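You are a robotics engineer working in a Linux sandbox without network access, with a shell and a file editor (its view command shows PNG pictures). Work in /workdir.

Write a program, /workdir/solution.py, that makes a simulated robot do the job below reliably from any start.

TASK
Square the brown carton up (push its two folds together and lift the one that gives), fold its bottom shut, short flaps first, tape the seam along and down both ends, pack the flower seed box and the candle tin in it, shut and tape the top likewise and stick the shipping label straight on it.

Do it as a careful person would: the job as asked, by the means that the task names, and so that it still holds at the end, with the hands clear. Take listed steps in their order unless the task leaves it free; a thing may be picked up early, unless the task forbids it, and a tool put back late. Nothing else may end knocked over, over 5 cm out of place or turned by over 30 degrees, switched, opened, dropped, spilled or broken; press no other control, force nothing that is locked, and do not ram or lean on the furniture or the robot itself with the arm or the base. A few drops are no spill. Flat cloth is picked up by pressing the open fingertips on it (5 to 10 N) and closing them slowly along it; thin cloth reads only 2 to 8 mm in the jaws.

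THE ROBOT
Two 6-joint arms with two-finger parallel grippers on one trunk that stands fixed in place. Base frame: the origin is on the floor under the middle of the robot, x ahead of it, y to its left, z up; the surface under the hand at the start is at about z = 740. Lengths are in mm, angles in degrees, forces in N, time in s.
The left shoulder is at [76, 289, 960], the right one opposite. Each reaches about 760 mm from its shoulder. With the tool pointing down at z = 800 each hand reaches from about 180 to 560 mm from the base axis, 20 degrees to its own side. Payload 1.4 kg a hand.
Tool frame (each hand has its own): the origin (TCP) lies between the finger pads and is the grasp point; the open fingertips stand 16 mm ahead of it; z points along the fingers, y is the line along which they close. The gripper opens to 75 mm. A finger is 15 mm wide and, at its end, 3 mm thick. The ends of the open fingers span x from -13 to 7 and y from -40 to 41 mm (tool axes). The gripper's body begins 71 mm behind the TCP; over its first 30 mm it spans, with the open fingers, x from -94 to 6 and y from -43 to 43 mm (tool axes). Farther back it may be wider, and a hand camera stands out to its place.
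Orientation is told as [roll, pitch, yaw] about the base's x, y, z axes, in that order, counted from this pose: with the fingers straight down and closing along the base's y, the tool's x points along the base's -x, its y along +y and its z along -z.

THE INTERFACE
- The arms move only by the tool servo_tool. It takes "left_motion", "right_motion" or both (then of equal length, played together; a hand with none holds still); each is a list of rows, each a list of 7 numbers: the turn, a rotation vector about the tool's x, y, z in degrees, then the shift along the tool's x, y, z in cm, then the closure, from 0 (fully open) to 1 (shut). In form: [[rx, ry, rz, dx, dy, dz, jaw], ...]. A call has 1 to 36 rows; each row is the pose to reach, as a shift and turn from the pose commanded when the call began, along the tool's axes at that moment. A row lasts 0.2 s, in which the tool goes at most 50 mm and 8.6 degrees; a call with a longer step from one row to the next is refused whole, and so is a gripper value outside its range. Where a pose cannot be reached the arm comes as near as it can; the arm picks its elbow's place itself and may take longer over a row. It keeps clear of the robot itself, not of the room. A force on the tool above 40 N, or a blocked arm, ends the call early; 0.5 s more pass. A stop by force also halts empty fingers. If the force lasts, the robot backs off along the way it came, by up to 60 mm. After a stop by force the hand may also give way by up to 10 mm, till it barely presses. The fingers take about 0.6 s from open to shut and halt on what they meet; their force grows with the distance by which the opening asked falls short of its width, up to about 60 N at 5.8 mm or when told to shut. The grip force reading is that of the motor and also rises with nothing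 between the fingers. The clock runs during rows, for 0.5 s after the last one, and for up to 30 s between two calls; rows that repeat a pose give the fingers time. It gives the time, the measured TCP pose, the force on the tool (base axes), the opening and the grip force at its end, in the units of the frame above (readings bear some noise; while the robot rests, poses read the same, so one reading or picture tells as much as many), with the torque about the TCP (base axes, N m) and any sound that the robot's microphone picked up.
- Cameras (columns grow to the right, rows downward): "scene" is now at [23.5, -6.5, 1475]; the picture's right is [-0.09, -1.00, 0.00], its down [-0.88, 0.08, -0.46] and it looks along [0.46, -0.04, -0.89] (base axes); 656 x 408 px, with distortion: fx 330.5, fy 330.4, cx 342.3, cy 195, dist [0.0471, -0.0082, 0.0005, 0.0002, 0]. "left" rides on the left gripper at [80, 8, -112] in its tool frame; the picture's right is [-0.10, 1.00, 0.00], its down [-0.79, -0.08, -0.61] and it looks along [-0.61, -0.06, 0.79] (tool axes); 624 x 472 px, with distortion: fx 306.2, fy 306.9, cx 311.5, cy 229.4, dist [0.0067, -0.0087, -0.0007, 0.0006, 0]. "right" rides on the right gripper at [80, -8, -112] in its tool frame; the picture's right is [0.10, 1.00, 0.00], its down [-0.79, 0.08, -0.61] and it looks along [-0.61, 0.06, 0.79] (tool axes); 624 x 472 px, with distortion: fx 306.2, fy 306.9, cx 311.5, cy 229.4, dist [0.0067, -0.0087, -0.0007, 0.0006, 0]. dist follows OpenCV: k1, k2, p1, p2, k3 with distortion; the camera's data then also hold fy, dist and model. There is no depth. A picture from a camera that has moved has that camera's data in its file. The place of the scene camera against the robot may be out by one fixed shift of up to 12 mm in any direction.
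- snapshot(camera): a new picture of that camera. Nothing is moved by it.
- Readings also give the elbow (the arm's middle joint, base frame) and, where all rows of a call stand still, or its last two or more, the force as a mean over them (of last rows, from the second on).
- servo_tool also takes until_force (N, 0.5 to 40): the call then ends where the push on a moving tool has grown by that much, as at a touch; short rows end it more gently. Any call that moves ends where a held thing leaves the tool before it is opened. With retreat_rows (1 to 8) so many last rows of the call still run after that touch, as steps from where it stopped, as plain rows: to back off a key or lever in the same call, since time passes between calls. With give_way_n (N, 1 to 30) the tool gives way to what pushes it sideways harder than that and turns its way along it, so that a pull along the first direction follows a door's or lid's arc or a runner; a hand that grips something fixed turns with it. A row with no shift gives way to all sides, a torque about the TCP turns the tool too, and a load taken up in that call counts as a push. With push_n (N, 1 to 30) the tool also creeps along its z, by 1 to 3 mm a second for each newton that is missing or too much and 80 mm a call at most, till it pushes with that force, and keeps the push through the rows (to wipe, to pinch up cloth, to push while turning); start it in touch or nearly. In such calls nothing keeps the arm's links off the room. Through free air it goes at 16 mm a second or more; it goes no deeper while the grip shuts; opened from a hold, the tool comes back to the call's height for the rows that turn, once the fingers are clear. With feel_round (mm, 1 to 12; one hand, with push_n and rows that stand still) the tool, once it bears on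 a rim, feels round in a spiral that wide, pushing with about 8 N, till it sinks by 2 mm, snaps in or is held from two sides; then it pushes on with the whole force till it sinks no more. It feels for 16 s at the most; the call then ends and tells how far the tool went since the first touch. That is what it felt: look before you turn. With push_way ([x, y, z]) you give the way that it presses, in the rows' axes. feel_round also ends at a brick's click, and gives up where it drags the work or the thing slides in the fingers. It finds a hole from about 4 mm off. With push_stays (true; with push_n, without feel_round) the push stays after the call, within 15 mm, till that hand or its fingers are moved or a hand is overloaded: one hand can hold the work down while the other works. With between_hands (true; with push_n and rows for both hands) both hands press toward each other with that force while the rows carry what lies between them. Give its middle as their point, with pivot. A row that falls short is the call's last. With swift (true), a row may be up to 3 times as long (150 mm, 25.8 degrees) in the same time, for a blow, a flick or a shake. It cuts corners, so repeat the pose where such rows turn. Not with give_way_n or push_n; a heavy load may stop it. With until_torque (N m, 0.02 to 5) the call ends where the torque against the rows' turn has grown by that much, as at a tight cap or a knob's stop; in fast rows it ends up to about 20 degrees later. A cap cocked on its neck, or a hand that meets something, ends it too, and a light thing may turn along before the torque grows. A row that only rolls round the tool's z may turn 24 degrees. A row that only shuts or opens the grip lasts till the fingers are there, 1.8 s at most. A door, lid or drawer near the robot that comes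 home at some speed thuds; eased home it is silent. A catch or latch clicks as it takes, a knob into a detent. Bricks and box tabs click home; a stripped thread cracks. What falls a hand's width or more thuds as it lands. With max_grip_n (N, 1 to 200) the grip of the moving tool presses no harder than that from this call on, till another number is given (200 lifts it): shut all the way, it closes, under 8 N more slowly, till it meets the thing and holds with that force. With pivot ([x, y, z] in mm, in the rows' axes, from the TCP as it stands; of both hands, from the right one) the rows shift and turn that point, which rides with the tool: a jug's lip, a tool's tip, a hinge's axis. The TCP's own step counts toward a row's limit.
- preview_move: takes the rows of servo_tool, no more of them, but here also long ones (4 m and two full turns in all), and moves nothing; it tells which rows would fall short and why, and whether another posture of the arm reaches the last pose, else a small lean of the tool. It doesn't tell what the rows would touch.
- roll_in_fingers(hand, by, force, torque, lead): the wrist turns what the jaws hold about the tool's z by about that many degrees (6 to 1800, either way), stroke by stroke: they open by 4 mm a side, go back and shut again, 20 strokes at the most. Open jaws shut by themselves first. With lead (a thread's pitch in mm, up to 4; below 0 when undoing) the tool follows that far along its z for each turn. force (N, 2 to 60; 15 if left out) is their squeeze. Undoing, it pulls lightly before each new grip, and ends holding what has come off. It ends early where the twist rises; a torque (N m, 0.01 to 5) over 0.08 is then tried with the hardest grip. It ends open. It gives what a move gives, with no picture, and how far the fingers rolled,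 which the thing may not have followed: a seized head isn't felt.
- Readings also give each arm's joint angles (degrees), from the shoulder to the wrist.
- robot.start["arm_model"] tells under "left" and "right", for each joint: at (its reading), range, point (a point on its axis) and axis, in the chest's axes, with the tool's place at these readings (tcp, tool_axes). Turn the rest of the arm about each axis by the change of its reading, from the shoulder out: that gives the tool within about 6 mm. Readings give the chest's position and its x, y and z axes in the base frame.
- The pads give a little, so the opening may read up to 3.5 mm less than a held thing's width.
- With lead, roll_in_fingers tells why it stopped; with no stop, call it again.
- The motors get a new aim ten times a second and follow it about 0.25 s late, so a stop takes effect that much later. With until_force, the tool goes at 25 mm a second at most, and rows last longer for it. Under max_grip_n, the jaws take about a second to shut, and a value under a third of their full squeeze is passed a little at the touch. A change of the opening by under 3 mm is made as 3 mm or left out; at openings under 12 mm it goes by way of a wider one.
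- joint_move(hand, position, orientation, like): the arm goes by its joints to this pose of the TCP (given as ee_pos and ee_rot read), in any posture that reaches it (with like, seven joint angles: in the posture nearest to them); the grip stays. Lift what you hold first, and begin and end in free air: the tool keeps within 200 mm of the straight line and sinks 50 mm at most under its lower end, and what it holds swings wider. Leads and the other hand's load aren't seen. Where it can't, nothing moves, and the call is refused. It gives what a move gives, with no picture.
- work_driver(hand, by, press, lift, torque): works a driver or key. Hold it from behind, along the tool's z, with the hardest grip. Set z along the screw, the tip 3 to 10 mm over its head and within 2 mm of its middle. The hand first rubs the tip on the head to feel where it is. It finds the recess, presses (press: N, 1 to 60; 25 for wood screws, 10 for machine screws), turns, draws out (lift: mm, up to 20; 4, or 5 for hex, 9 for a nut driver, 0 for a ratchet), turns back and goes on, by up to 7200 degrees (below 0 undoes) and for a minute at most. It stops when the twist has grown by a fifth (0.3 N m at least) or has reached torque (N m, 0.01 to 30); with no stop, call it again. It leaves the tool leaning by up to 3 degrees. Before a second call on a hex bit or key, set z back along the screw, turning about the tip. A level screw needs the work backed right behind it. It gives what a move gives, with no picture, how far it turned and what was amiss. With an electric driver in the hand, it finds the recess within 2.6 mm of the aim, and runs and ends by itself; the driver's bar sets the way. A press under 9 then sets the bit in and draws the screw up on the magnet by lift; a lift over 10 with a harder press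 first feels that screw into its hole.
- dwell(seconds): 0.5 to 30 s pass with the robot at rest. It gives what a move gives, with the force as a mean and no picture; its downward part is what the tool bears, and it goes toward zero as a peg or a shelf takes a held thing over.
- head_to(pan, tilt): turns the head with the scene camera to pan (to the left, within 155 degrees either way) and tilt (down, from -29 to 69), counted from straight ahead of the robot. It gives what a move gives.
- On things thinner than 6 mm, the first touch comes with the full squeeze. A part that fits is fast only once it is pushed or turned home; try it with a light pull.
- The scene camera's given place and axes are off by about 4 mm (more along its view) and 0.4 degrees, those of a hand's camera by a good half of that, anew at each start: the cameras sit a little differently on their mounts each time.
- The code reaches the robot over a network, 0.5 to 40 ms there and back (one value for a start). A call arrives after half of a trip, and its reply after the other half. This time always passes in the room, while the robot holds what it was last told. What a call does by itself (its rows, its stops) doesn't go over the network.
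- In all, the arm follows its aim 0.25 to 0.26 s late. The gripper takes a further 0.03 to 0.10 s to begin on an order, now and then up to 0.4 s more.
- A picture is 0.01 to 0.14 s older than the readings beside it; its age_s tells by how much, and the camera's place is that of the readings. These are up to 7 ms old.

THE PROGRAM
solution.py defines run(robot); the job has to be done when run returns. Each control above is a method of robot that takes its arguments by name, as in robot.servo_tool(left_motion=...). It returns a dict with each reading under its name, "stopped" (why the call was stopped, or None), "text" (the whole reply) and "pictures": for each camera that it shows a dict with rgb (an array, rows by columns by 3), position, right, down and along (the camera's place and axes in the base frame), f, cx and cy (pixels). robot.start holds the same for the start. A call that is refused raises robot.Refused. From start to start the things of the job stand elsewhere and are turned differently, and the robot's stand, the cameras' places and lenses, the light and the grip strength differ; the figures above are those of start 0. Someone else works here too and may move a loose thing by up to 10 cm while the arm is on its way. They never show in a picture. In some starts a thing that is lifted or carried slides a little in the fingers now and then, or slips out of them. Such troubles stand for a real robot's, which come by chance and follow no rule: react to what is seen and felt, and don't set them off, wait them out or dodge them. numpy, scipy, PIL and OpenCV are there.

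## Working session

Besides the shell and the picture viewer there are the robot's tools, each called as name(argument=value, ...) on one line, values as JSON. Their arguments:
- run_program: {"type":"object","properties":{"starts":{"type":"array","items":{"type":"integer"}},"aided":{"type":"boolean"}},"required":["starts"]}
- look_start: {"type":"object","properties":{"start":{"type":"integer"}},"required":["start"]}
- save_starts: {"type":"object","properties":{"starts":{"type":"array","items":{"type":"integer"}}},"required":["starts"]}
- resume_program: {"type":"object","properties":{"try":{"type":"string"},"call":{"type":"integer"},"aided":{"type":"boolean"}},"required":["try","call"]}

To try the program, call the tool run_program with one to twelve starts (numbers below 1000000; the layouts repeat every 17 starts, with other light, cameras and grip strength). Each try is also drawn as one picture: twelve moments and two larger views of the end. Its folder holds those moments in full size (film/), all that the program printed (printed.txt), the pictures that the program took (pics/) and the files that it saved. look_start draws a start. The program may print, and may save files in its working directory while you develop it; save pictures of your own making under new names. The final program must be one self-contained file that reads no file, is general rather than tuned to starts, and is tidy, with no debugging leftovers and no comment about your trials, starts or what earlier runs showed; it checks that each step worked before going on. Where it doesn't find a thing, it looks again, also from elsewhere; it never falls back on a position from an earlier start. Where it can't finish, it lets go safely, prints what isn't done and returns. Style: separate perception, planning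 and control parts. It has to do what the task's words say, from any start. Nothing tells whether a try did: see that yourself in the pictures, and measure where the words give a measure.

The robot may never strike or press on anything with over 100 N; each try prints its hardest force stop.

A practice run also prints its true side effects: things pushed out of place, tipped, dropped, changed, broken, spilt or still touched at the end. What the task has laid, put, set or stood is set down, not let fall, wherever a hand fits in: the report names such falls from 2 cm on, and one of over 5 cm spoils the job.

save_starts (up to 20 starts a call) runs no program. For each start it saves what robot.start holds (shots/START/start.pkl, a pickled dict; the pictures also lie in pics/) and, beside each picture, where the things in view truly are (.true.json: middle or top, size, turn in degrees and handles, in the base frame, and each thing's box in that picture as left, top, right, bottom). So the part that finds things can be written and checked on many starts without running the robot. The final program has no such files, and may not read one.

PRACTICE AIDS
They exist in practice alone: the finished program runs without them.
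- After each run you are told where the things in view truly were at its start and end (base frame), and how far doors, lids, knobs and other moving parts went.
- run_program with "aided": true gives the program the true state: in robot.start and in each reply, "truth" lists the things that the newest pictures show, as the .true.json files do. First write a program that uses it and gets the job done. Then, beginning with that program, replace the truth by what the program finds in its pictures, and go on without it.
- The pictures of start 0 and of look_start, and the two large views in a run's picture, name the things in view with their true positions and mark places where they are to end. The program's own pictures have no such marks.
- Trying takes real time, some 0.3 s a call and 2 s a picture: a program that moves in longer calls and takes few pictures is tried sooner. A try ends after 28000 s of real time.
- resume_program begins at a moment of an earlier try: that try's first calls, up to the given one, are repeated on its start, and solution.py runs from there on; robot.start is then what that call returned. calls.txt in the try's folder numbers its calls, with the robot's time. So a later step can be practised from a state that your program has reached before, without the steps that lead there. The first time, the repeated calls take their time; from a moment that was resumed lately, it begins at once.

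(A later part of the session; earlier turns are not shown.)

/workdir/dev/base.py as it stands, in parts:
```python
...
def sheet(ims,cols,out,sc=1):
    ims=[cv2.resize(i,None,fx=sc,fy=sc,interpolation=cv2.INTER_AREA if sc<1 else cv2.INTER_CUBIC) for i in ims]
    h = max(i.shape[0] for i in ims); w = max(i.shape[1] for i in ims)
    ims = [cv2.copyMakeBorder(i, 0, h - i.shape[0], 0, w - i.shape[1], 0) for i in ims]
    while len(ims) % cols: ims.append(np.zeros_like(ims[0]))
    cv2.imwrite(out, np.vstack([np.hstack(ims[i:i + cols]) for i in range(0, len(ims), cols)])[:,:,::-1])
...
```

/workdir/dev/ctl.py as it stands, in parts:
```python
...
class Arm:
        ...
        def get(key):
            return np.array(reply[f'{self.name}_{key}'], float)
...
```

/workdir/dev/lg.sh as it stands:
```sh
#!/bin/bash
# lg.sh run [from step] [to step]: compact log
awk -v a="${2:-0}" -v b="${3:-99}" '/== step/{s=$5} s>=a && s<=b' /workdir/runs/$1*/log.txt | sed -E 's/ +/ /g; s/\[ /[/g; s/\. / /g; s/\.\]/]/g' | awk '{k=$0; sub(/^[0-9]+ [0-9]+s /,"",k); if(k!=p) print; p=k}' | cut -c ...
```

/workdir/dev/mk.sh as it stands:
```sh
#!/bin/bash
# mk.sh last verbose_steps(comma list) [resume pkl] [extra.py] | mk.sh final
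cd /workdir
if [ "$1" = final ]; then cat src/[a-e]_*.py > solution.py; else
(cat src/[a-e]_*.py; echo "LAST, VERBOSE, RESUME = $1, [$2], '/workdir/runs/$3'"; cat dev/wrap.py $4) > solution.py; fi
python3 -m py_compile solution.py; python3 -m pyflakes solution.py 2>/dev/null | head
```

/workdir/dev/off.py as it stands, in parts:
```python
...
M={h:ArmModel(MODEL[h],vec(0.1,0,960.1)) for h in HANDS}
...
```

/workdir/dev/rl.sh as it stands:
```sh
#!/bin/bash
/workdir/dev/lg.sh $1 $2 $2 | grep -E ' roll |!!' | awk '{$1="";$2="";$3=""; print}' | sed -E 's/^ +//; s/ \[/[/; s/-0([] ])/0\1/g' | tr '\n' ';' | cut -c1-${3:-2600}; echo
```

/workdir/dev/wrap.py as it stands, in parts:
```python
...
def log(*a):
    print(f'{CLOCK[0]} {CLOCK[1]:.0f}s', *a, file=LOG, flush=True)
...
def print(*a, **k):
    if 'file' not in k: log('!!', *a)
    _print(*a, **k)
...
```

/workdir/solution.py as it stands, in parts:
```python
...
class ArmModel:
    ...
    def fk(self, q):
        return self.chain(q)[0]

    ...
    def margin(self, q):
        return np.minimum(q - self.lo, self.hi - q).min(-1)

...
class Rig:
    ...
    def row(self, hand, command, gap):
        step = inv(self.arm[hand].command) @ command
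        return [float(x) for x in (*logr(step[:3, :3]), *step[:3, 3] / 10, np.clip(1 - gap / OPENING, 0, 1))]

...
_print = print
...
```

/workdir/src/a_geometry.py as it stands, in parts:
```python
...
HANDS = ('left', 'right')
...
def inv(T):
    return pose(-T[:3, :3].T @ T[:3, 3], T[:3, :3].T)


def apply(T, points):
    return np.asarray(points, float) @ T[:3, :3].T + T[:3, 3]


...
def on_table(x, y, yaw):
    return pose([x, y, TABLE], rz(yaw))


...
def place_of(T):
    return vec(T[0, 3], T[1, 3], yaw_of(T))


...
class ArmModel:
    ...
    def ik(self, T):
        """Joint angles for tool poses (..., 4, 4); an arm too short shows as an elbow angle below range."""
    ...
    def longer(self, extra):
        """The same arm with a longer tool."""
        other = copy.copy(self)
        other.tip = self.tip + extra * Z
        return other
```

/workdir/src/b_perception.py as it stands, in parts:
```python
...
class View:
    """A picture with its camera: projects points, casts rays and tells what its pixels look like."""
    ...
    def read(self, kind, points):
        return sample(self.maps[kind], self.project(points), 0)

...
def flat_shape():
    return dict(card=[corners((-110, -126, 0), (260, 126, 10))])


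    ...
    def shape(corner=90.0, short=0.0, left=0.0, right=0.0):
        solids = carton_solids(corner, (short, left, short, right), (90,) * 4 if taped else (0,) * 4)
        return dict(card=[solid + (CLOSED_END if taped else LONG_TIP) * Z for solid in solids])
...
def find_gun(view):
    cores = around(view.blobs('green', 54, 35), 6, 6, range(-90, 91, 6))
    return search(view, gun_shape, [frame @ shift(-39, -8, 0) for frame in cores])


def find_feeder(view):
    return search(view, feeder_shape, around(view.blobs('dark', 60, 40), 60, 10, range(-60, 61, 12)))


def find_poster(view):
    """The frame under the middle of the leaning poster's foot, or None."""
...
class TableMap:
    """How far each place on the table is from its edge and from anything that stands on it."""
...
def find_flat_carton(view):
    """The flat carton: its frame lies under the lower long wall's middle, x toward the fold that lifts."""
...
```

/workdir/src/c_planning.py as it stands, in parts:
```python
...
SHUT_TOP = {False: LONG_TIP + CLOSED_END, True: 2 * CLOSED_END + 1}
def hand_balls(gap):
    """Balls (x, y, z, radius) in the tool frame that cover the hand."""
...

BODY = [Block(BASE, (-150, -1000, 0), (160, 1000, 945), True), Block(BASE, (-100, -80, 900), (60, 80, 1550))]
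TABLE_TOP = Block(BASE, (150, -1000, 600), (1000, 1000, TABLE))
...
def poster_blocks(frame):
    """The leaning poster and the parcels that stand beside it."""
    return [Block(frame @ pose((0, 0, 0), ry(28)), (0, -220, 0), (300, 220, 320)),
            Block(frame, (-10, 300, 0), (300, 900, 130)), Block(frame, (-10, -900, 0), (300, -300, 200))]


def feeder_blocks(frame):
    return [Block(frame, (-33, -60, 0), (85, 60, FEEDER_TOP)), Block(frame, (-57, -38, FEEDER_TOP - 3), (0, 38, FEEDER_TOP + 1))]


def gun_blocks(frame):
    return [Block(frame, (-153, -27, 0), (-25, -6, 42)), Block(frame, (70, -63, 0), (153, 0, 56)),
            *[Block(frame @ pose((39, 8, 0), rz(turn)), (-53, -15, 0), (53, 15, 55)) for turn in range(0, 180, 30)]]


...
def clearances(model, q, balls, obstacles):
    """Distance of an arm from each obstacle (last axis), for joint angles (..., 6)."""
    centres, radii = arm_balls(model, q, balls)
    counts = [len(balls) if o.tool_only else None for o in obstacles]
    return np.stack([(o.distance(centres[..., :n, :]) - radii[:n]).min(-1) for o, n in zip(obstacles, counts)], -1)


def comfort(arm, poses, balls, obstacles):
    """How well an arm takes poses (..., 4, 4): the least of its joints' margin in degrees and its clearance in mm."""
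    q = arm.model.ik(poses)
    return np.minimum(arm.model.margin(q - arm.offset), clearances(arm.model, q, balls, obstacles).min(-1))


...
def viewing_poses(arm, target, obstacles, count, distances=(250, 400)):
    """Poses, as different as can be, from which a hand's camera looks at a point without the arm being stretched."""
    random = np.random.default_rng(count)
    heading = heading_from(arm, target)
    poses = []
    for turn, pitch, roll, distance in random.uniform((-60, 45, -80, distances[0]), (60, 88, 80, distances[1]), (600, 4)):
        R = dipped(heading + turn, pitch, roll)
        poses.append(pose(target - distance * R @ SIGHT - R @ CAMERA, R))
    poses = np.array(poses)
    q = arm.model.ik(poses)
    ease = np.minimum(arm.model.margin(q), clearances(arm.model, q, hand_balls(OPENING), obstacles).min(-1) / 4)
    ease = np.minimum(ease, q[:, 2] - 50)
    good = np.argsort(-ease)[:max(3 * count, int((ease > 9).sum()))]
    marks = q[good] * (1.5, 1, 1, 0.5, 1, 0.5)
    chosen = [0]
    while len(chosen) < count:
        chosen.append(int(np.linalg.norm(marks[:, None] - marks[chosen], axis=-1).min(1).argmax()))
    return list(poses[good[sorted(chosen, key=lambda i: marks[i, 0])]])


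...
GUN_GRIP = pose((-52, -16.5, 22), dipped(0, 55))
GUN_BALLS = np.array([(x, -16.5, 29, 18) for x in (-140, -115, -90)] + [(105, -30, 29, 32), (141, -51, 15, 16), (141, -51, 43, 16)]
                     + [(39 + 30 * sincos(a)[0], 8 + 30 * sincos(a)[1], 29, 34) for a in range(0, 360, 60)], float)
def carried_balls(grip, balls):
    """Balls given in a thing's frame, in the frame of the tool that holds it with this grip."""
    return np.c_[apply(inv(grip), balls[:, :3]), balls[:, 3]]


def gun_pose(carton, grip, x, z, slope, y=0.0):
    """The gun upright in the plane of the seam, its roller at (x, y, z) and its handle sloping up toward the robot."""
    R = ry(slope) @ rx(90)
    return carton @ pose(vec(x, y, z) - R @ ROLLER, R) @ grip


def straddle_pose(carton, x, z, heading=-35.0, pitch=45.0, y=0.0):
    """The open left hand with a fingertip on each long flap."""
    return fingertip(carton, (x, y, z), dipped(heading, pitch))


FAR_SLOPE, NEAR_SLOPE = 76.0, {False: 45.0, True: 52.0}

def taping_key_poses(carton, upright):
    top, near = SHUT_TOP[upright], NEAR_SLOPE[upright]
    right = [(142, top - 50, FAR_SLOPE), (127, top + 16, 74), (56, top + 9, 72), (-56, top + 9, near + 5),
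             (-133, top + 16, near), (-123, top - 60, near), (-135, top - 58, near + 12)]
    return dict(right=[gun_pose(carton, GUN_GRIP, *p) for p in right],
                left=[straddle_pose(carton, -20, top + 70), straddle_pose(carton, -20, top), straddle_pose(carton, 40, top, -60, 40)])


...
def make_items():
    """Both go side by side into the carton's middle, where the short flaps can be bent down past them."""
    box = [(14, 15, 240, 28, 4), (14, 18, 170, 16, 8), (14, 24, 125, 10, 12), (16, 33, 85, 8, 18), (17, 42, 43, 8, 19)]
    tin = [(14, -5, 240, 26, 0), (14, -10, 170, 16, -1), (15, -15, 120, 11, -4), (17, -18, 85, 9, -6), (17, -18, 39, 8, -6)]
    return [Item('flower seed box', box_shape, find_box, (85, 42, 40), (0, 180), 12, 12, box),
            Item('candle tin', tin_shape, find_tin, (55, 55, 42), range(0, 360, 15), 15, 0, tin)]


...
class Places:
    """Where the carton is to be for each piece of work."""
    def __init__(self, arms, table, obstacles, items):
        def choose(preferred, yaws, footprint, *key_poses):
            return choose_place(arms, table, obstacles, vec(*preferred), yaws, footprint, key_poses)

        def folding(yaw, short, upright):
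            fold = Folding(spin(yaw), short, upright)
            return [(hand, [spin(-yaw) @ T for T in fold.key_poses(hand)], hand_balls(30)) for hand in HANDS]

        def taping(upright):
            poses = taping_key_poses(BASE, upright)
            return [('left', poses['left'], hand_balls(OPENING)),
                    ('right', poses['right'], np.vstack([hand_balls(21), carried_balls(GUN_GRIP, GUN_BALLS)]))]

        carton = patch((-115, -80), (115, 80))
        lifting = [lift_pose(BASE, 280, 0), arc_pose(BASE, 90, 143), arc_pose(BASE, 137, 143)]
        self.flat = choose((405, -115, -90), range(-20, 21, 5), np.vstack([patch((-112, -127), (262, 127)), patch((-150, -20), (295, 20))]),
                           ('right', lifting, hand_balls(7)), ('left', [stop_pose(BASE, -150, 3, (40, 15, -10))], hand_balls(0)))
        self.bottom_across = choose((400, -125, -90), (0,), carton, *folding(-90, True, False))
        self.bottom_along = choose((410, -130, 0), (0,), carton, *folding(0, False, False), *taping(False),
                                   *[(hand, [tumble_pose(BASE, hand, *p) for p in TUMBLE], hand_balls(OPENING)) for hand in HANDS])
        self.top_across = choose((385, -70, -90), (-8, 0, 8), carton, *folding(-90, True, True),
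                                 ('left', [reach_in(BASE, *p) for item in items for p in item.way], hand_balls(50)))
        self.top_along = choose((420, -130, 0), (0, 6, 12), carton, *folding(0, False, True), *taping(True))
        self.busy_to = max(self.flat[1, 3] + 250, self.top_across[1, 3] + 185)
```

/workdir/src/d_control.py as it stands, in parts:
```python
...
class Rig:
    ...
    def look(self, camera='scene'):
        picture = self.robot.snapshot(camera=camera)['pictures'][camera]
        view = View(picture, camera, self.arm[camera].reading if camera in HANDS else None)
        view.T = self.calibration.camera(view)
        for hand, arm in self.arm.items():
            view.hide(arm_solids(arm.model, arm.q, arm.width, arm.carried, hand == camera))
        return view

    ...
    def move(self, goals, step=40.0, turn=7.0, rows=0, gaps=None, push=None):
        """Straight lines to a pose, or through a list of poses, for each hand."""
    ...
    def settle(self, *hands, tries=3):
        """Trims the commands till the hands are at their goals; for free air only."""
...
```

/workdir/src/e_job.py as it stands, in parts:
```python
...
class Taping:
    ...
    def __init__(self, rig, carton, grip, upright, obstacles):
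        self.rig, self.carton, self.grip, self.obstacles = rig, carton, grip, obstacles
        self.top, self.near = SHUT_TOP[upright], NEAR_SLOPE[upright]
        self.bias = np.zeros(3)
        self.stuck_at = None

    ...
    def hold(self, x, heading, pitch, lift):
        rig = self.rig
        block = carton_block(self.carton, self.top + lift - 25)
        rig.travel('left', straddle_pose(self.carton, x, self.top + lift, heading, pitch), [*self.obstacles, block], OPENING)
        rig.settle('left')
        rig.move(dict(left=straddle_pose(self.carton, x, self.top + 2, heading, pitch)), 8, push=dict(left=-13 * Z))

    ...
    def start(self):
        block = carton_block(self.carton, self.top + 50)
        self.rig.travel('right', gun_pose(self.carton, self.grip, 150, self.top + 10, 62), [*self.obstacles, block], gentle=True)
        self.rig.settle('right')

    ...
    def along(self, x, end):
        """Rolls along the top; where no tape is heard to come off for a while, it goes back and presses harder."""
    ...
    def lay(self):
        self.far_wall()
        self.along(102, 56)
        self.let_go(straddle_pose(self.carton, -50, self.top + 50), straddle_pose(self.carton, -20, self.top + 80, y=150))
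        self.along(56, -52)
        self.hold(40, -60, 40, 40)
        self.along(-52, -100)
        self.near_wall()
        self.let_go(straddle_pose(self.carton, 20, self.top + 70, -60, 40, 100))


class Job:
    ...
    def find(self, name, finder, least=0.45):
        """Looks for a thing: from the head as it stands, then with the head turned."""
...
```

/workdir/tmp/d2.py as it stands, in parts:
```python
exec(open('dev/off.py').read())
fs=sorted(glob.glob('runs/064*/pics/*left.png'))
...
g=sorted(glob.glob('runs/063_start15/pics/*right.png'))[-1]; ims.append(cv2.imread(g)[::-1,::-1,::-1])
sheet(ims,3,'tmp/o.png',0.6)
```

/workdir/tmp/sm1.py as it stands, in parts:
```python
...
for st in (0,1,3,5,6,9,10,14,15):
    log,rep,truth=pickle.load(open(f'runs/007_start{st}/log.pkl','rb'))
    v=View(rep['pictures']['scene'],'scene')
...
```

View /workdir/runs/065_start0/film.png

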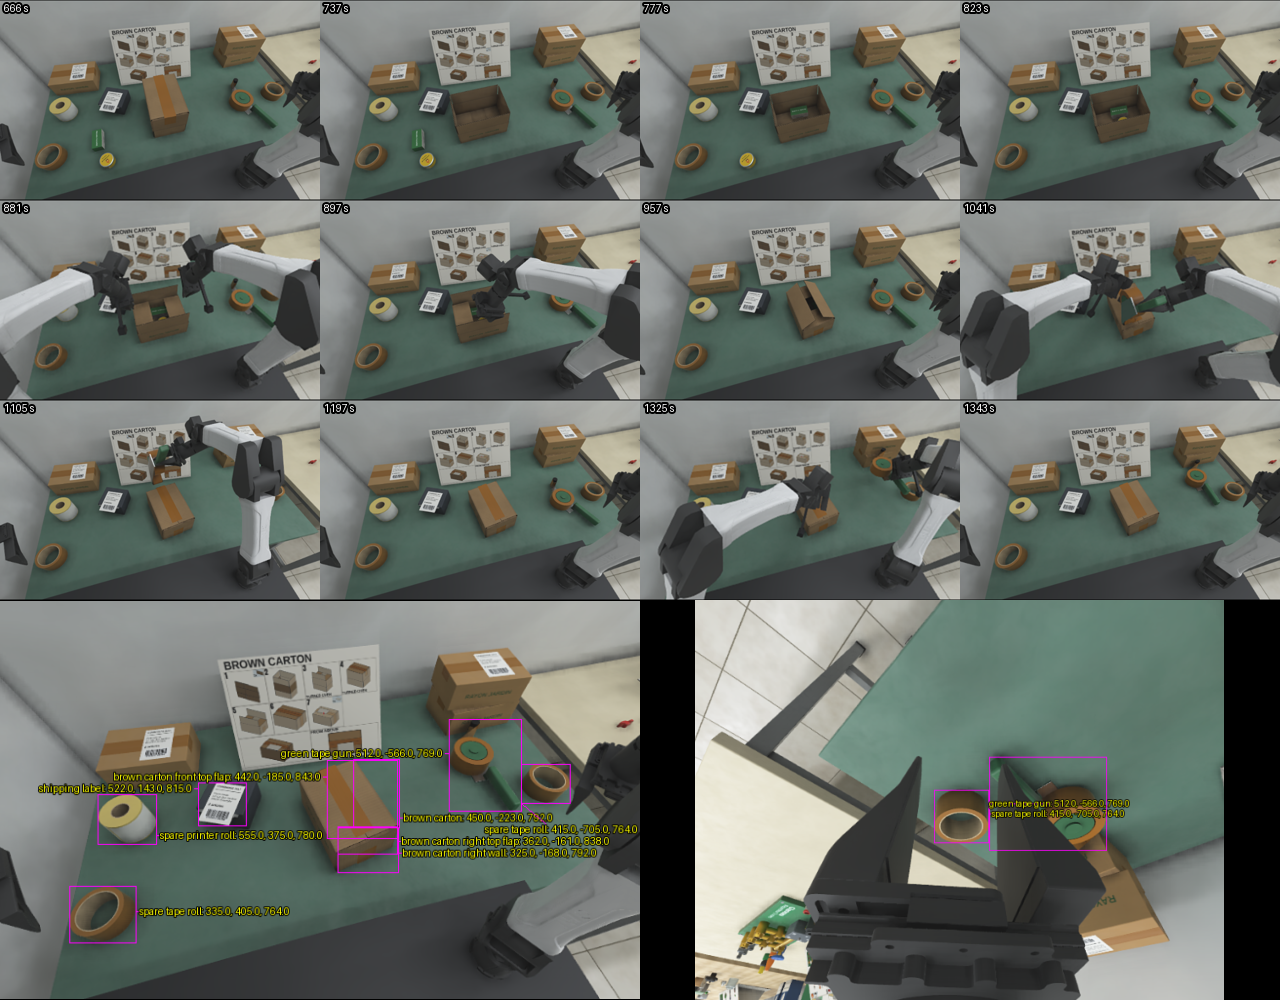

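```bash
cd /workdir; python3 - <<'E'
p='src/e_job.py'; s=open(p).read()
s=s.replace("""OPENING)
        rig.settle('left')
        rig.move(dict(left=straddle_pose(self.carton, x, self.top + 2""","""OPENING)
        rig.settle('left', tries=1)
        rig.move(dict(left=straddle_pose(self.carton, x, self.top + 2""")
s=s.replace("""        self.along(56, -52)
        self.hold(40, -60, 40, 40)
        self.along(-52, -100)""","""        self.along(56, -76)
        self.hold(58, -65, 40, 35)
        self.along(-76, -100)""")
s=s.replace("straddle_pose(self.carton, 20, self.top + 70, -60, 40, 100)","straddle_pose(self.carton, 30, self.top + 70, -65, 40, 100)")
open(p,'w').write(s)
p='src/c_planning.py'; s=open(p).read()
s=s.replace("straddle_pose(carton, 40, top, -60, 40)","straddle_pose(carton, 58, top, -65, 40)")
open(p,'w').write(s)
E
cat > dev/x_gun.py <<'E'

PICS = []
def peek(rig, tag):
    v = rig.look('right'); r = rig.robot.last
    t = [t for t in r.get('truth') or [] if 'gun' in t['name']]
    log('peek', tag, t[0] if t and not PICS else '')
    PICS.append((tag, v.rgb, v.K, v.dist, v.T, rig.right.pose, t)); pickle.dump(PICS, open('gun.pkl', 'wb'))
def after(cls, name, get):
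    f = getattr(cls, name)
    def g(self, *a, **k):
        r = f(self, *a, **k); rig = get(self)
        if rig.right.gripping and rig.right.width > 15: peek(rig, name)
        return r
    setattr(cls, name, g)
after(Rig, 'grip', lambda s: s); after(Job, 'take_gun', lambda s: s.rig)
for n in ('start', 'far_wall', 'near_wall'): after(Taping, n, lambda s: s.rig)
E
dev/mk.sh 17 16 065_start0/state15.pkl dev/x_gun.py
```

```text
(no output)
```

resume_program(try="065_start0", call=869, aided=true)

```text
start 0: the program ran to its end; ended at 1134 s after 210 calls; force stops 0; side effects: wo label is still touched; picture: runs/066_start0/film.png
truly, at the start (base frame, mm): brown carton middle [381.0, -168.0, 742.0], turned -89.0 degrees; flower seed box middle [248.0, -14.0, 760.0], turned 103.0 degrees; brown carton inside top [337.0, -169.0, 818.0], turned -89.0 degrees; candle tin middle [320.0, 88.0, 761.0], turned -126.0 degrees; shipping label middle [522.0, 143.0, 815.0], turned -114.0 degrees; brown carton left bottom flap middle [296.0, -135.0, 748.0], turned to 0.0 degrees (shut 90.0, open 0.0); brown carton front bottom flap middle [292.0, -170.0, 742.0], turned to 0.0 degrees (shut 90.0, open 0.0); brown carton left wall middle [381.0, -133.0, 748.0], turned to 2.0 degrees (shut 90.0, open 0.0); label feeder middle [546.0, 132.0, 777.0], turned -114.0 degrees; brown carton back bottom flap middle [295.0, -320.0, 751.0], turned to 0.0 degrees (shut 90.0, open 0.0); brown carton left top flap middle [466.0, -132.0, 748.0], turned to 0.0 degrees (shut 90.0, open 0.0); brown carton back wall middle [384.0, -318.0, 751.0], turned to 178.0 degrees (shut 90.0, open 0.0); brown carton front top flap middle [470.0, -167.0, 742.0], turned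 to 0.0 degrees (shut 90.0, open 0.0); brown carton back top flap middle [473.0, -317.0, 751.0], turned to 0.0 degrees (shut 90.0, open 0.0); spare tape roll middle [335.0, 405.0, 764.0], turned -90.0 degrees; spare printer roll middle [555.0, 375.0, 780.0], turned -90.0 degrees
truly, at the end (base frame, mm): brown carton middle [457.0, -202.0, 792.0], turned -169.0 degrees; shipping label middle [241.0, 379.0, 941.0], turned 20.0 degrees; spare tape roll middle [335.0, 405.0, 764.0], turned -90.0 degrees; green tape gun middle [364.0, -529.0, 769.0], turned 19.0 degrees; spare tape roll middle [415.0, -705.0, 764.0], turned -90.0 degrees; spare printer roll middle [555.0, 375.0, 780.0], turned -90.0 degrees; brown carton right top flap middle [369.0, -141.0, 839.0], turned to 90.0 degrees (shut 90.0, open 0.0); brown carton right wall middle [332.0, -149.0, 792.0], turned to 89.4 degrees (shut 90.0, open 0.0); brown carton front top flap middle [450.0, -165.0, 843.0], turned to 90.3 degrees (shut 90.0, open 0.0)
truly, parts that move: brown carton left bottom flap turns from 90 (shut) to 0 (open) degrees: 0 at the start, 0 to 89.9 on the way, 89.7 at the end; brown carton front bottom flap turns from 90 (shut) to 0 (open) degrees: 0 at the start, 0 to 90.2 on the way, 90 at the end; brown carton left wall turns from 90 (shut) to 0 (open) degrees: 2 at the start, 2 to 89.4 on the way, 89.4 at the end; brown carton back bottom flap turns from 90 (shut) to 0 (open) degrees: 0 at the start, 0 to 90 on the way, 90 at the end; brown carton left top flap turns from 90 (shut) to 0 (open) degrees: 0 at the start, 0 to 142.4 on the way, 90 at the end; brown carton back wall turns from 90 (shut) to 0 (open) degrees: 178 at the start, 90.6 to 178 on the way, 90.6 at the end;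 brown carton front top flap turns from 90 (shut) to 0 (open) degrees: 0 at the start, 0 to 90.3 on the way, 90.3 at the end; brown carton back top flap turns from 90 (shut) to 0 (open) degrees: 0 at the start, -0.2 to 90.3 on the way, 90.3 at the end
[15:869] [16:1048] trouble: the carton has been moved
end [1079, 1133.9]
```

```bash
cd /workdir && dev/lg.sh 066 15 16 | grep -v " roll \|find carton" | cut -c1-330 | grep -v "play"; dev/rl.sh 066 15 | cut -c420-; cat > tmp/d3.py <<'E'
exec(open('dev/off.py').read())
P=pickle.load(open('runs/066_start0/gun.pkl','rb'))
ims=[p[1][::-1,::-1] for p in P]
ims.append(cv2.imread(sorted(glob.glob('runs/066*/pics/*scene.png'),key=lambda f:int(os.path.basename(f)[:-10]))[-2])[40:340,130:530,::-1].repeat(2,0).repeat(2,1)[:472,:624])
sheet(ims,3,'tmp/o.png',0.62)
E
python3 tmp/d3.py
```

```text
869 957s == step 15 tape the top
870 957s pic FT=52 RT=88 w=89
870 957s find tape gun [360.7 -531.1 18.1] [] q0.64
879 968s refit q0.73 d10
879 968s approach right tape gun [351.3 -534.4 17.8]
889 974s grip right 21.9
890 974s peek grip {'name': 'green tape gun', 'centre': [367.0, -529.0, 769.0], 'size': [307.0, 125.0, 58.0], 'yaw': 18.0, 'tilt': 0, 'foot_top_z': [740.0, 798.0], 'handles': [[284.0, -575.0, 769.0]]}
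893 976s peek take_gun 
904 990s peek start 
905 990s pic BB=90 BT=51 FB=90 FT=52 LB=90 LT=88 RT=88 w=89 c[432, -201, 792] y-172 t90
905 990s refit q0.74 d0
938 1014s peek far_wall 
1000 1052s HEARD rip, snap
1021 1063s peek near_wall 
1048 1094s pic FT=90 RT=90 w=89 c[457, -202, 792] y-169 t90
1048 1094s tape share 1.0
1048 1094s == step 16 stick the label on
1048 1094s find shipping label [523.4 140.1 -24.7] [] q0.84 true [522 143 -114]
1053 1103s refit q0.77 d4
1053 1103s approach left shipping label [520.6 142.4 -25.1]
1065 1112s grip left 0.3
1072 1126s pic BB=90 BT=90 FT=90 LT=90 RT=90 w=89
1072 1126s refit q-0.47 d0
1072 1126s !! trouble: the carton has been moved
1079 1134s pic FT=90 RT=90 w=89 c[457, -202, 792] y-169 t90
1079 1134s !! end [1079, 1133.9]
-1 10] r;-76 9[-76 1 10] r;-88 9[-89 0 10];-100 9[-101 -1 11] r;-102 16[-99 -5 17];-133 16[-129 -1 19];-133 -14[-133 2 -15];-120 -14[-122 2 -17];-123 -14[-118 -4 -14] r;-123 -24[-119 -1 -21] r;-123 -34[-119 1 -28] s;-123 -44[-107 4 -30] rs;-123 -54[-107 10 -31];-123 -60[-108 12 -31];-123 -60[-109 11 -30];-123 -60[-100 -1 -29];-123 -60[-102 -1 -29];-123 -60[-103 0 -27];-123 -60[-104 3 -26];-123 -60[-105 2 -25];-140 -55[-133 -19 -48];
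```

View /workdir/tmp/o.png

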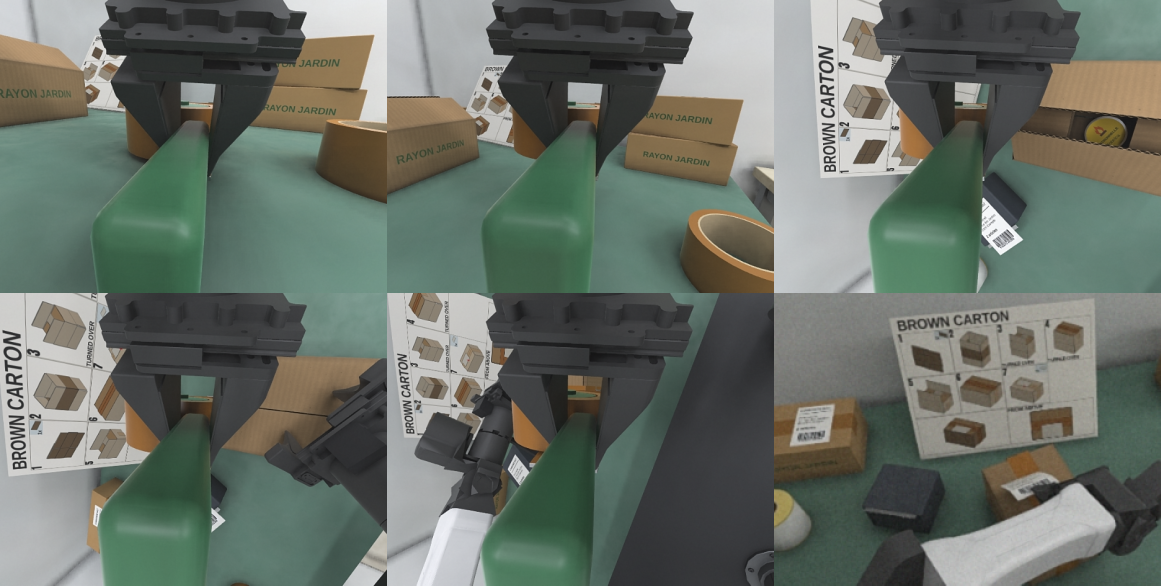

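```bash
cd /workdir; cat > tmp/w2.py <<'E'
exec(open('dev/off.py').read())
m=M['right'].longer(-3.5)
balls=np.vstack([hand_balls(21),carried_balls(GUN_GRIP,GUN_BALLS)])
top=SHUT_TOP[True]
def ev(K,pts,obs):
    q=m.ik(np.array([gun_pose(K,GUN_GRIP,*p) for p in pts])); mg=np.minimum(q-m.lo,m.hi-q).min(0); c=clearances(m,q,balls,obs).min(0)
    return f'J{mg.argmin()+1}:{mg.min():.0f}/{c.min():.0f}'
near=[(-133,top+16,45),(-135,top-58,45)]; far=[(142,top-50,76),(127,top+16,74)]
for y in (-170,-110,-50):
  for x in (390,420,450):
    print(y,x,*[f'{yaw}: {ev(on_table(x,y,yaw),near,BODY)} {ev(on_table(x,y,yaw),far,poster_blocks(on_table(555,-150,0))[:1])} |' for yaw in (-15,0,15,30,45)])
E
python3 tmp/w2.py
```

```text
-170 390 -15: J6:-24/-44 J6:14/14 | 0: J4:4/-32 J4:24/8 | 15: J4:-14/-22 J4:-4/14 | 30: J4:-18/-3 J4:-38/47 | 45: J4:-26/30 J4:-55/103 |
-170 420 -15: J6:-13/-25 J6:14/-12 | 0: J3:4/-23 J4:20/-18 | 15: J4:-8/-3 J4:-21/-7 | 30: J4:-17/18 J4:-44/48 | 45: J4:-28/55 J4:-62/111 |
-170 450 -15: J6:-7/-15 J6:13/-39 | 0: J3:5/-0 J4:13/-45 | 15: J4:-2/7 J4:-26/-10 | 30: J4:-17/43 J4:-50/56 | 45: J4:-30/79 J4:-69/127 |
-110 390 -15: J6:-27/-44 J6:2/14 | 0: J2:-11/-32 J6:20/8 | 15: J4:6/-22 J4:10/14 | 30: J4:-11/-3 J4:-29/46 | 45: J4:-21/30 J4:-50/110 |
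-110 420 -15: J6:-20/-25 J6:3/-12 | 0: J3:-5/-23 J6:20/-18 | 15: J3:16/-3 J4:-9/-13 | 30: J4:-9/18 J4:-35/47 | 45: J4:-22/55 J4:-57/118 |
-110 450 -15: J6:-15/-15 J6:3/-39 | 0: J3:-3/-0 J6:21/-45 | 15: J3:20/7 J4:-14/-17 | 30: J4:-7/43 J4:-42/54 | 45: J4:-23/79 J4:-65/135 |
-50 390 -15: J6:-28/-44 J6:-7/14 | 0: J6:-12/-32 J6:8/8 | 15: J3:-1/-22 J4:21/14 | 30: J4:6/-3 J4:-20/50 | 45: J4:-13/30 J4:-45/121 |
-50 420 -15: J6:-23/-25 J6:-6/-12 | 0: J6:-7/-23 J6:10/-18 | 15: J3:3/-3 J4:6/-13 | 30: J4:9/18 J4:-27/50 | 45: J4:-14/55 J4:-53/131 |
-50 450 -15: J6:-19/-15 J6:-6/-39 | 0: J6:-3/-0 J6:11/-45 | 15: J3:8/7 J4:-4/-18 | 30: J4:12/43 J4:-34/57 | 45: J4:-15/79 J4:-61/148 |
```

```bash
cd /workdir && grep -n "7[0-9][,)]" dev/exp2[1-6].py | cut -c1-190 | head -14; cat > dev/x_probe.py <<'E'

def fixup(job):
    rig = job.rig; arm = rig.right; top = SHUT_TOP[True]
    for y, yaw in ((-170, 0), (-130, 6), (-90, 14)):
        out = []
        for x in (380, 395, 410, 425, 440):
            K = on_table(x, y, yaw)
            goals = [gun_pose(K, GUN_GRIP, *p) for p in ((-60, top + 80, 55), (-133, top + 16, 44), (-128, top - 30, 44), (-126, top - 58, 44))]
            t = rig.robot.preview_move(right_motion=[arm.row(T) if False else rig.row('right', arm.told.fk(arm.model.ik(T) - arm.offset), 21) for T in goals])['text']
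            q = arm.model.ik(goals[-1])
            out.append(f"{x}:{clearances(arm.model, q, hand_balls(21), BODY).min():.0f}/{arm.model.margin(q - arm.offset):.0f} " + ('ok' if 'fall short' not in t else t[t.index('fall short'):][10:150]))
        _print(y, yaw, ' | '.join(out))
    raise SystemExit
E
dev/mk.sh 17 16 065_start0/state15.pkl dev/x_probe.py; sed -i 's/    raise SystemExit/    globals()["LAST"] = 16; job.steps = lambda: [("", lambda: True)] * 17/' solution.py
```

```text
dev/exp21.py:15:    g.move(left=[L(-125, 60), L(-120, 10)], right=[R(275, 60), R(272, 12)], gaps=dict(left=0, right=7)); g.settle(*HANDS)
dev/exp21.py:16:    g.move(left=L(-120, 1), right=R(272, -1), step=3, push=dict(left=-1 * Z, right=-1 * Z))
dev/exp21.py:21:    g.move(left=L(-113, 1), right=[arc(70, 146, 5), arc(90, 143, 6)], step=12, push=dict(left=-4 * Z, right=0 * U)); tips(g, '90', C)
dev/exp21.py:28:    g.move(right=[arc(80, 170, 5, 35), R(200, 200)], step=10, push=dict(right=0 * Z)); tips(g, 'free', C, [])
dev/exp21.py:44:    for s0 in (0, 0.25, 0.5, 0.75):
dev/exp21.py:61:    g.play({h: [fold_at(K, h, half, top, a, np.interp(a, (0, 70), r)) for a in angles] for h in HANDS})
dev/exp22.py:5:    fold(g, K, 110, 174, 158, 4)
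dev/exp22.py:8:    turn(g, K, flat_pose(410, -130, -90), 76.5, 177)
dev/exp22.py:10:    fold(g, K, 75, 177, 88, 6)
dev/exp23.py:8:    g.move(right=gun(K, 140, top - 50, 76), step=15); g.settle('right'); roller(g, K, 'down'); snap(g, 'left')
dev/exp23.py:9:    g.move(right=gun(K, 125, top - 50, 76), rows=4, push=dict(right=-4 * X)); roller(g, K, 'on')
dev/exp23.py:10:    g.move(right=gun(K, 125, top, 76), step=8); roller(g, K, 'up')
dev/exp23.py:12:        s, c = sc(a); g.move(right=gun(K, 113 + 12 * c, top + 12 * s, 76), rows=2, push=dict(right=-4 * vec(c, 0, s)))
dev/exp23.py:14:    g.move(right=gun(K, 40, top + 12, 76), step=10); roller(g, K, 'top'); snap(g, 'left')
```

resume_program(try="065_start0", call=869)

```text
start 0: the program crashed; ended at 958 s after 15 calls; force stops 0; side effects: none; picture: runs/067_start0/film.png
truly, at the start (base frame, mm): brown carton middle [381.0, -168.0, 742.0], turned -89.0 degrees; flower seed box middle [248.0, -14.0, 760.0], turned 103.0 degrees; brown carton inside top [337.0, -169.0, 818.0], turned -89.0 degrees; candle tin middle [320.0, 88.0, 761.0], turned -126.0 degrees; shipping label middle [522.0, 143.0, 815.0], turned -114.0 degrees; brown carton left bottom flap middle [296.0, -135.0, 748.0], turned to 0.0 degrees (shut 90.0, open 0.0); brown carton front bottom flap middle [292.0, -170.0, 742.0], turned to 0.0 degrees (shut 90.0, open 0.0); brown carton left wall middle [381.0, -133.0, 748.0], turned to 2.0 degrees (shut 90.0, open 0.0); label feeder middle [546.0, 132.0, 777.0], turned -114.0 degrees; brown carton back bottom flap middle [295.0, -320.0, 751.0], turned to 0.0 degrees (shut 90.0, open 0.0); brown carton left top flap middle [466.0, -132.0, 748.0], turned to 0.0 degrees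 (shut 90.0, open 0.0); brown carton back wall middle [384.0, -318.0, 751.0], turned to 178.0 degrees (shut 90.0, open 0.0); brown carton front top flap middle [470.0, -167.0, 742.0], turned to 0.0 degrees (shut 90.0, open 0.0); brown carton back top flap middle [473.0, -317.0, 751.0], turned to 0.0 degrees (shut 90.0, open 0.0); spare tape roll middle [335.0, 405.0, 764.0], turned -90.0 degrees; spare printer roll middle [555.0, 375.0, 780.0], turned -90.0 degrees
truly, at the end (base frame, mm): flower seed box middle [420.0, -173.0, 766.0], turned 4.0 degrees; shipping label middle [522.0, 143.0, 815.0], turned -114.0 degrees; spare tape roll middle [335.0, 405.0, 764.0], turned -90.0 degrees; green tape gun middle [367.0, -528.0, 769.0], turned 18.0 degrees; spare tape roll middle [415.0, -705.0, 764.0], turned -90.0 degrees; spare printer roll middle [555.0, 375.0, 780.0], turned -90.0 degrees; brown carton front top flap middle [427.0, -171.0, 866.0], turned to 52.3 degrees (shut 90.0, open 0.0); brown carton right top flap middle [347.0, -136.0, 841.0], turned to 87.5 degrees (shut 90.0, open 0.0); brown carton right wall middle [309.0, -142.0, 792.0], turned to 89.4 degrees (shut 90.0, open 0.0)
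truly, parts that move: brown carton left bottom flap turns from 90 (shut) to 0 (open) degrees: 0 at the start, 0 to 0 on the way, 0 at the end; brown carton front bottom flap turns from 90 (shut) to 0 (open) degrees: 0 at the start, 0 to 0 on the way, 0 at the end; brown carton left wall turns from 90 (shut) to 0 (open) degrees: 2 at the start, 2 to 2 on the way, 2 at the end; brown carton back bottom flap turns from 90 (shut) to 0 (open) degrees: 0 at the start, 0 to 0 on the way, 0 at the end; brown carton left top flap turns from 90 (shut) to 0 (open) degrees: 0 at the start, 0 to 0 on the way, 0 at the end; brown carton back wall turns from 90 (shut) to 0 (open) degrees: 178 at the start, 178 to 178 on the way, 178 at the end; brown carton front top flap turns from 90 (shut) to 0 (open) degrees: 0 at the start, 0 to 52.3 on the way, 52.3 at the end; brown carton back top flap turns from 90 (shut) to 0 (open) degrees: 0 at the start, 0 to 0 on the way, 0 at the end
r posture reaches the last po | 410:-26/3 : row 1, 2, 3, 4 (row 1: joint 4 at its end (1 is at the shoulder); short by 272.0 mm and 49.0 degrees; no clear posture reaches the last po | 425:-18/3 : row 1, 2, 4 (row 1: joint 4 at its end (1 is at the shoulder); short by 275.0 mm and 49.0 degrees; no clear posture reaches the last pose  | 440:-5/4 : row 1, 2 (row 1: joint 4 at its end (1 is at the shoulder); short by 276.0 mm and 49.0 degrees; another posture of the arm reaches the las
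-130 6 380:-26/2 : row 1, 2, 3, 4 (row 1: joint 4 at its end (1 is at the shoulder); short by 298.0 mm and 50.0 degrees; no clear posture reaches the last po | 395:-26/2 : row 1, 2, 3, 4 (row 1: joint 4 at its end (1 is at the shoulder); short by 298.0 mm and 50.0 degrees; no clear posture reaches the last po | 410:-18/2 : row 1, 2, 4 (row 1: joint 4 at its end (1 is at the shoulder); short by 298.0 mm and 49.0 degrees; no clear posture reaches the last pose  | 425:-7/3 : row 1, 2 (row 1: joint 4 at its end (1 is at the shoulder); short by 299.0 mm and 49.0 degrees; another posture of the arm reaches the las | 440:-0/5 : row 1, 2 (row 1: joint 4 at its end (1 is at the shoulder); short by 300.0 mm and 49.0 degrees; another posture of the arm reaches the las
-90 14 380:-26/4 : row 1, 2, 3, 4 (row 1: joint 4 at its end (1 is at the shoulder); short by 320.0 mm and 50.0 degrees; no clear posture reaches the last po | 395:-17/5 : row 1, 2 (row 1: joint 4 at its end (1 is at the shoulder); short by 320.0 mm and 50.0 degrees; another posture of the arm reaches the las | 410:-6/7 : row 1, 2 (row 1: joint 4 at its end (1 is at the shoulder); short by 320.0 mm and 50.0 degrees; another posture of the arm reaches the las | 425:-3/9 : row 1, 2 (row 1: joint 4 at its end (1 is at the shoulder); short by 317.0 mm and 49.0 degrees; another posture of the arm reaches the las | 440:2/11 : row 1, 2 (row 1: joint 4 at its end (1 is at the shoulder); short by 320.0 mm and 49.0 degrees; another posture of the arm reaches the las
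Traceback (most recent call last):
  File "solution.py", line 2218, in run
    Pick(open(f'state{i}.pkl', 'wb')).dump((i, CLOCK, job))
    ~~~~~~~~~~~~~~~~~~~~~~~~~~~~~~~~~~~~~~^^^^^^^^^^^^^^^^^
AttributeError: Can't get local object 'fixup.<locals>.<lambda>'
```

```bash
cd /workdir && python3 - <<'E'
p='src/c_planning.py'; s=open(p).read()
s=s.replace("(160, 1000, 945), True)","(148, 1000, 934), True)")
s=s.replace("FAR_SLOPE, NEAR_SLOPE = 76.0, {False: 45.0, True: 52.0}","FAR_SLOPE, NEAR_SLOPE = 70.0, 44.0")
old=s[s.index("    top, near = SHUT_TOP[upright], NEAR_SLOPE[upright]"):s.index("    return dict(right=[gun_pose")]
s=s.replace(old,"""    top = SHUT_TOP[upright]
    right = [(138, top - 50, FAR_SLOPE), (127, top + 16, FAR_SLOPE), (56, top + 9, 66), (-56, top + 9, NEAR_SLOPE + 5),
             (-133, top + 16, NEAR_SLOPE), (-123, top - 58, NEAR_SLOPE), (-135, top - 55, NEAR_SLOPE + 10)]
""")
s=s.replace("self.top_along = choose((420, -130, 0), (0, 6, 12),","self.top_along = choose((420, -110, 0), range(0, 21, 4),")
open(p,'w').write(s)
p='src/e_job.py'; s=open(p).read()
s=s.replace("self.top, self.near = SHUT_TOP[upright], NEAR_SLOPE[upright]","self.top, self.near = SHUT_TOP[upright], NEAR_SLOPE")
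open(p,'w').write(s)
E
cat > tmp/sm3.py <<'E'
exec(open('dev/off.py').read())
class A:
    def __init__(s,h): s.model=M[h].longer(-3.5); s.offset=np.zeros(6)
arms={h:A(h) for h in HANDS}
for st,px in ((0,None),(0,555),(3,None),(6,None),(6,555),(15,None),(14,None)):
    log,rep,truth=pickle.load(open(f'runs/007_start{st}/log.pkl','rb'))
    v=View(rep['pictures']['scene'],'scene')
    c=find_flat_carton(v); f=find_feeder(v); p=find_poster(v); items=make_items(); g=find_gun(v)
    if px: p=on_table(px,-150,0)
    for it in items: it.frame=it.find(v).frame
    loose=[apply(it.frame,it.shape()['thing'][0]) for it in items]
    tm=TableMap(v,[apply(c.frame,flat_shape()['card'][0]),*loose])
    obs=[*poster_blocks(p),*feeder_blocks(f.frame),*gun_blocks(g.frame),*BODY]
    P=Places(arms,tm,obs,items); out=[]
    for name,fr,up in (('tb',P.bottom_along,False),('tt',P.top_along,True)):
        k=taping_key_poses(fr,up)
        out.append((name,place_of(fr).round().astype(int).tolist(),comfort(arms['right'],np.array(k['right']),np.vstack([hand_balls(21),carried_balls(GUN_GRIP,GUN_BALLS)]),obs).astype(int).tolist()))
    print(st,round(p[0,3]),str(out).replace("'",'').replace(' ',''))
E
python3 tmp/sm3.py
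```

```text
0 687 [(tb,[420,-130,0],[24,19,23,20,14,13,16]),(tt,[420,-110,12],[31,18,30,26,21,9,18])]
0 555 [(tb,[420,-130,0],[24,19,23,20,14,13,16]),(tt,[410,-110,16],[11,11,29,24,10,8,23])]
3 714 [(tb,[420,-130,0],[24,19,23,20,14,13,16]),(tt,[430,-140,8],[8,17,30,25,21,10,19])]
6 647 [(tb,[420,-130,0],[24,19,23,20,14,13,16]),(tt,[420,-110,12],[31,18,30,26,21,9,18])]
6 555 [(tb,[420,-130,0],[24,19,23,20,14,13,16]),(tt,[410,-110,16],[11,11,29,24,10,8,23])]
15 628 [(tb,[420,-130,0],[24,19,23,20,14,13,16]),(tt,[420,-110,12],[31,18,30,26,21,9,18])]
14 783 [(tb,[420,-130,0],[24,19,23,20,14,13,16]),(tt,[430,-130,8],[31,20,31,27,22,7,17])]
```

```bash
cd /workdir && cat > solution.py <<'E'
import pickle
def run(robot):
    out = {}
    for c in ('right', 'left', 'scene'):
        r = robot.snapshot(camera=c); out[c] = r
    pickle.dump(out, open('peek.pkl', 'wb'))
    for t in out['right']['truth'] + out['scene']['truth']:
        if 'gun' in t['name']: print(t); break
    print(robot.start['right_ee_pos'], robot.start['right_ee_rot'], robot.start['right_grip_width'])
E
sed -n 555,562p runs/063_start15/calls.txt | tr '\n' ';'; grep -n "roll" runs/063_start15/log.txt | sed -n 11,13p
```

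```text
555 629.5 s preview_move;556 630.5 s servo_tool;557 630.5 s preview_move;558 631.5 s servo_tool;559 631.5 s preview_move;560 632.4 s servo_tool;561 632.5 s preview_move;562 633.8 s servo_tool;143:570 639s roll 102 9 [109.   2.  16.] 
144:572 640s roll 90 9 [89. -0. 17.] 
145:574 641s roll 78 9 [75.  1. 17.] 
```

resume_program(try="063_start15", call=566, aided=true)

```text
start 15: the program ran to its end; ended at 636 s after 3 calls; force stops 0; side effects: wo carton back bottom is still touched; wo carton front bottom is still touched; wo gun is still touched; picture: runs/068_start15/film.png
truly, at the start (base frame, mm): brown carton middle [369.0, -47.0, 742.0], turned -66.0 degrees; flower seed box middle [374.0, 279.0, 760.0], turned -20.0 degrees; brown carton inside top [329.0, -65.0, 818.0], turned -66.0 degrees; candle tin middle [447.0, 159.0, 761.0], turned -176.0 degrees; shipping label middle [537.0, 191.0, 815.0], turned -100.0 degrees; brown carton left bottom flap middle [277.0, -50.0, 748.0], turned to 0.0 degrees (shut 90.0, open 0.0); brown carton front bottom flap middle [288.0, -84.0, 742.0], turned to 0.0 degrees (shut 90.0, open 0.0); brown carton left wall middle [355.0, -15.0, 748.0], turned to 2.0 degrees (shut 90.0, open 0.0); brown carton left top flap middle [432.0, 20.0, 748.0], turned to 0.0 degrees (shut 90.0, open 0.0); brown carton back bottom flap middle [350.0, -220.0, 751.0], turned to 0.0 degrees (shut 90.0, open 0.0); brown carton front top flap middle [450.0, -10.0, 742.0], turned to 0.0 degrees (shut 90.0, open 0.0); brown carton back wall middle [431.0, -183.0, 751.0], turned to 178.0 degrees (shut 90.0, open 0.0); brown carton back top flap middle [512.0, -147.0, 751.0], turned to 0.0 degrees (shut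 90.0, open 0.0); spare tape roll middle [385.0, 405.0, 764.0], turned -90.0 degrees; label feeder middle [563.0, 186.0, 777.0], turned -100.0 degrees; spare printer roll middle [605.0, 375.0, 780.0], turned -90.0 degrees
truly, at the end (base frame, mm): brown carton middle [421.0, -34.0, 866.0], turned -180.0 degrees; flower seed box middle [374.0, 279.0, 760.0], turned -20.0 degrees; brown carton inside top [421.0, -111.0, 911.0], turned -180.0 degrees; candle tin middle [447.0, 159.0, 761.0], turned -176.0 degrees; shipping label middle [537.0, 191.0, 815.0], turned -100.0 degrees; brown carton right bottom flap middle [347.0, -112.0, 913.0], turned to 90.0 degrees (shut 90.0, open 0.0); brown carton front bottom flap middle [421.0, -72.0, 917.0], turned to 90.3 degrees (shut 90.0, open 0.0); brown carton back bottom flap middle [421.0, -150.0, 917.0], turned to 90.3 degrees (shut 90.0, open 0.0); green tape gun middle [530.0, -98.0, 1081.0], turned 13.0 degrees; brown carton right wall middle [309.0, -112.0, 866.0], turned to 89.7 degrees (shut 90.0, open 0.0); brown carton back wall middle [421.0, -188.0, 866.0], turned to 90.3 degrees (shut 90.0, open 0.0); brown carton right top flap middle [309.0, -112.0, 782.0], turned to -0.0 degrees (shut 90.0, open 0.0); brown carton front top flap middle [421.0, -34.0, 778.0], turned to -1.1 degrees (shut 90.0, open 0.0); leaflet middle [709.0, -204.0, 873.0], turned -88.0 degrees; label feeder middle [563.0, 186.0, 777.0], turned -100.0 degrees
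truly, parts that move: brown carton left bottom flap turns from 90 (shut) to 0 (open) degrees: 0 at the start, 0 to 141.8 on the way, 90 at the end; brown carton front bottom flap turns from 90 (shut) to 0 (open) degrees: 0 at the start, -0.2 to 90.3 on the way, 90.3 at the end; brown carton left wall turns from 90 (shut) to 0 (open) degrees: 2 at the start, 2 to 135 on the way, 89.7 at the end; brown carton left top flap turns from 90 (shut) to 0 (open) degrees: 0 at the start, 0 to 0 on the way, 0 at the end; brown carton back bottom flap turns from 90 (shut) to 0 (open) degrees: 0 at the start, -14.1 to 90.3 on the way, 90.3 at the end; brown carton front top flap turns from 90 (shut) to 0 (open) degrees: 0 at the start, -1.1 to 3.9 on the way, -1.1 at the end; brown carton back wall turns from 90 (shut) to 0 (open) degrees: 178 at the start, 45 to 178 on the way, 90.3 at the end; brown carton back top flap turns from 90 (shut) to 0 (open) degrees: 0 at the start, 0 to 2.5 on the way, 2.5 at the end
{'name': 'green tape gun', 'centre': [530.0, -98.0, 1081.0], 'size': [307.0, 125.0, 58.0], 'yaw': 13.0, 'tilt': 94, 'foot_top_z': [914.0, 1248.0], 'handles': [[485.0, -105.0, 1165.0]]}
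[498.3, -87.8, 1122.9] [29.1, 47.8, -65.9] 21.8
```

```bash
cd /workdir && cat > tmp/d3.py <<'E'
exec(open('dev/off.py').read())
o=pickle.load(open('runs/068_start15/peek.pkl','rb'))
ims=[o['right']['pictures']['right']['rgb'][::-1,::-1], o['left']['pictures']['left']['rgb'][::-1,::-1]]
P=pickle.load(open('runs/066_start0/gun.pkl','rb'))
ims.append(P[3][1][::-1,::-1])
sheet(ims,3,'tmp/o.png',0.7)
for p in P:
    t=p[6][0]; print(p[0],t['centre'],t['yaw'],t['tilt'],t['foot_top_z'], 'model centre',apply(p[5]@inv(GUN_GRIP),(0,0,29)).round(), 'in tool',apply(inv(p[5]),t['centre']).round(),apply(inv(p[5]),t['handles'][0]).round())
print('nominal',apply(inv(GUN_GRIP),(0,0,29)).round(),apply(inv(GUN_GRIP),(-93,-17,29)).round())
E
python3 tmp/d3.py
```

```text
grip [367.0, -529.0, 769.0] 18.0 0 [740.0, 798.0] model centre [ 351. -534.  769.] in tool [-60.  17.  34.] [ 16.  -2. -20.]
take_gun [368.0, -530.0, 878.0] 19.0 0 [848.0, 907.0] model centre [ 354. -536.  880.] in tool [-58.  18.  35.] [ 18.  -0. -19.]
start [543.0, -97.0, 1004.0] 11.0 90 [839.0, 1169.0] model centre [ 546. -111. 1003.] in tool [-37.  16.  35.] [ 39.   1. -21.]
far_wall [523.0, -99.0, 1007.0] 12.0 91 [841.0, 1172.0] model centre [ 526. -113. 1004.] in tool [-36.  17.  34.] [ 39.  -0. -21.]
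near_wall [230.0, -152.0, 1035.0] 4.0 87 [870.0, 1201.0] model centre [ 233. -153. 1036.] in tool [-45.  14.  25.] [ 33.  -2. -28.]
nominal [-47.  16.  24.] [ 30.  -0. -29.]
```

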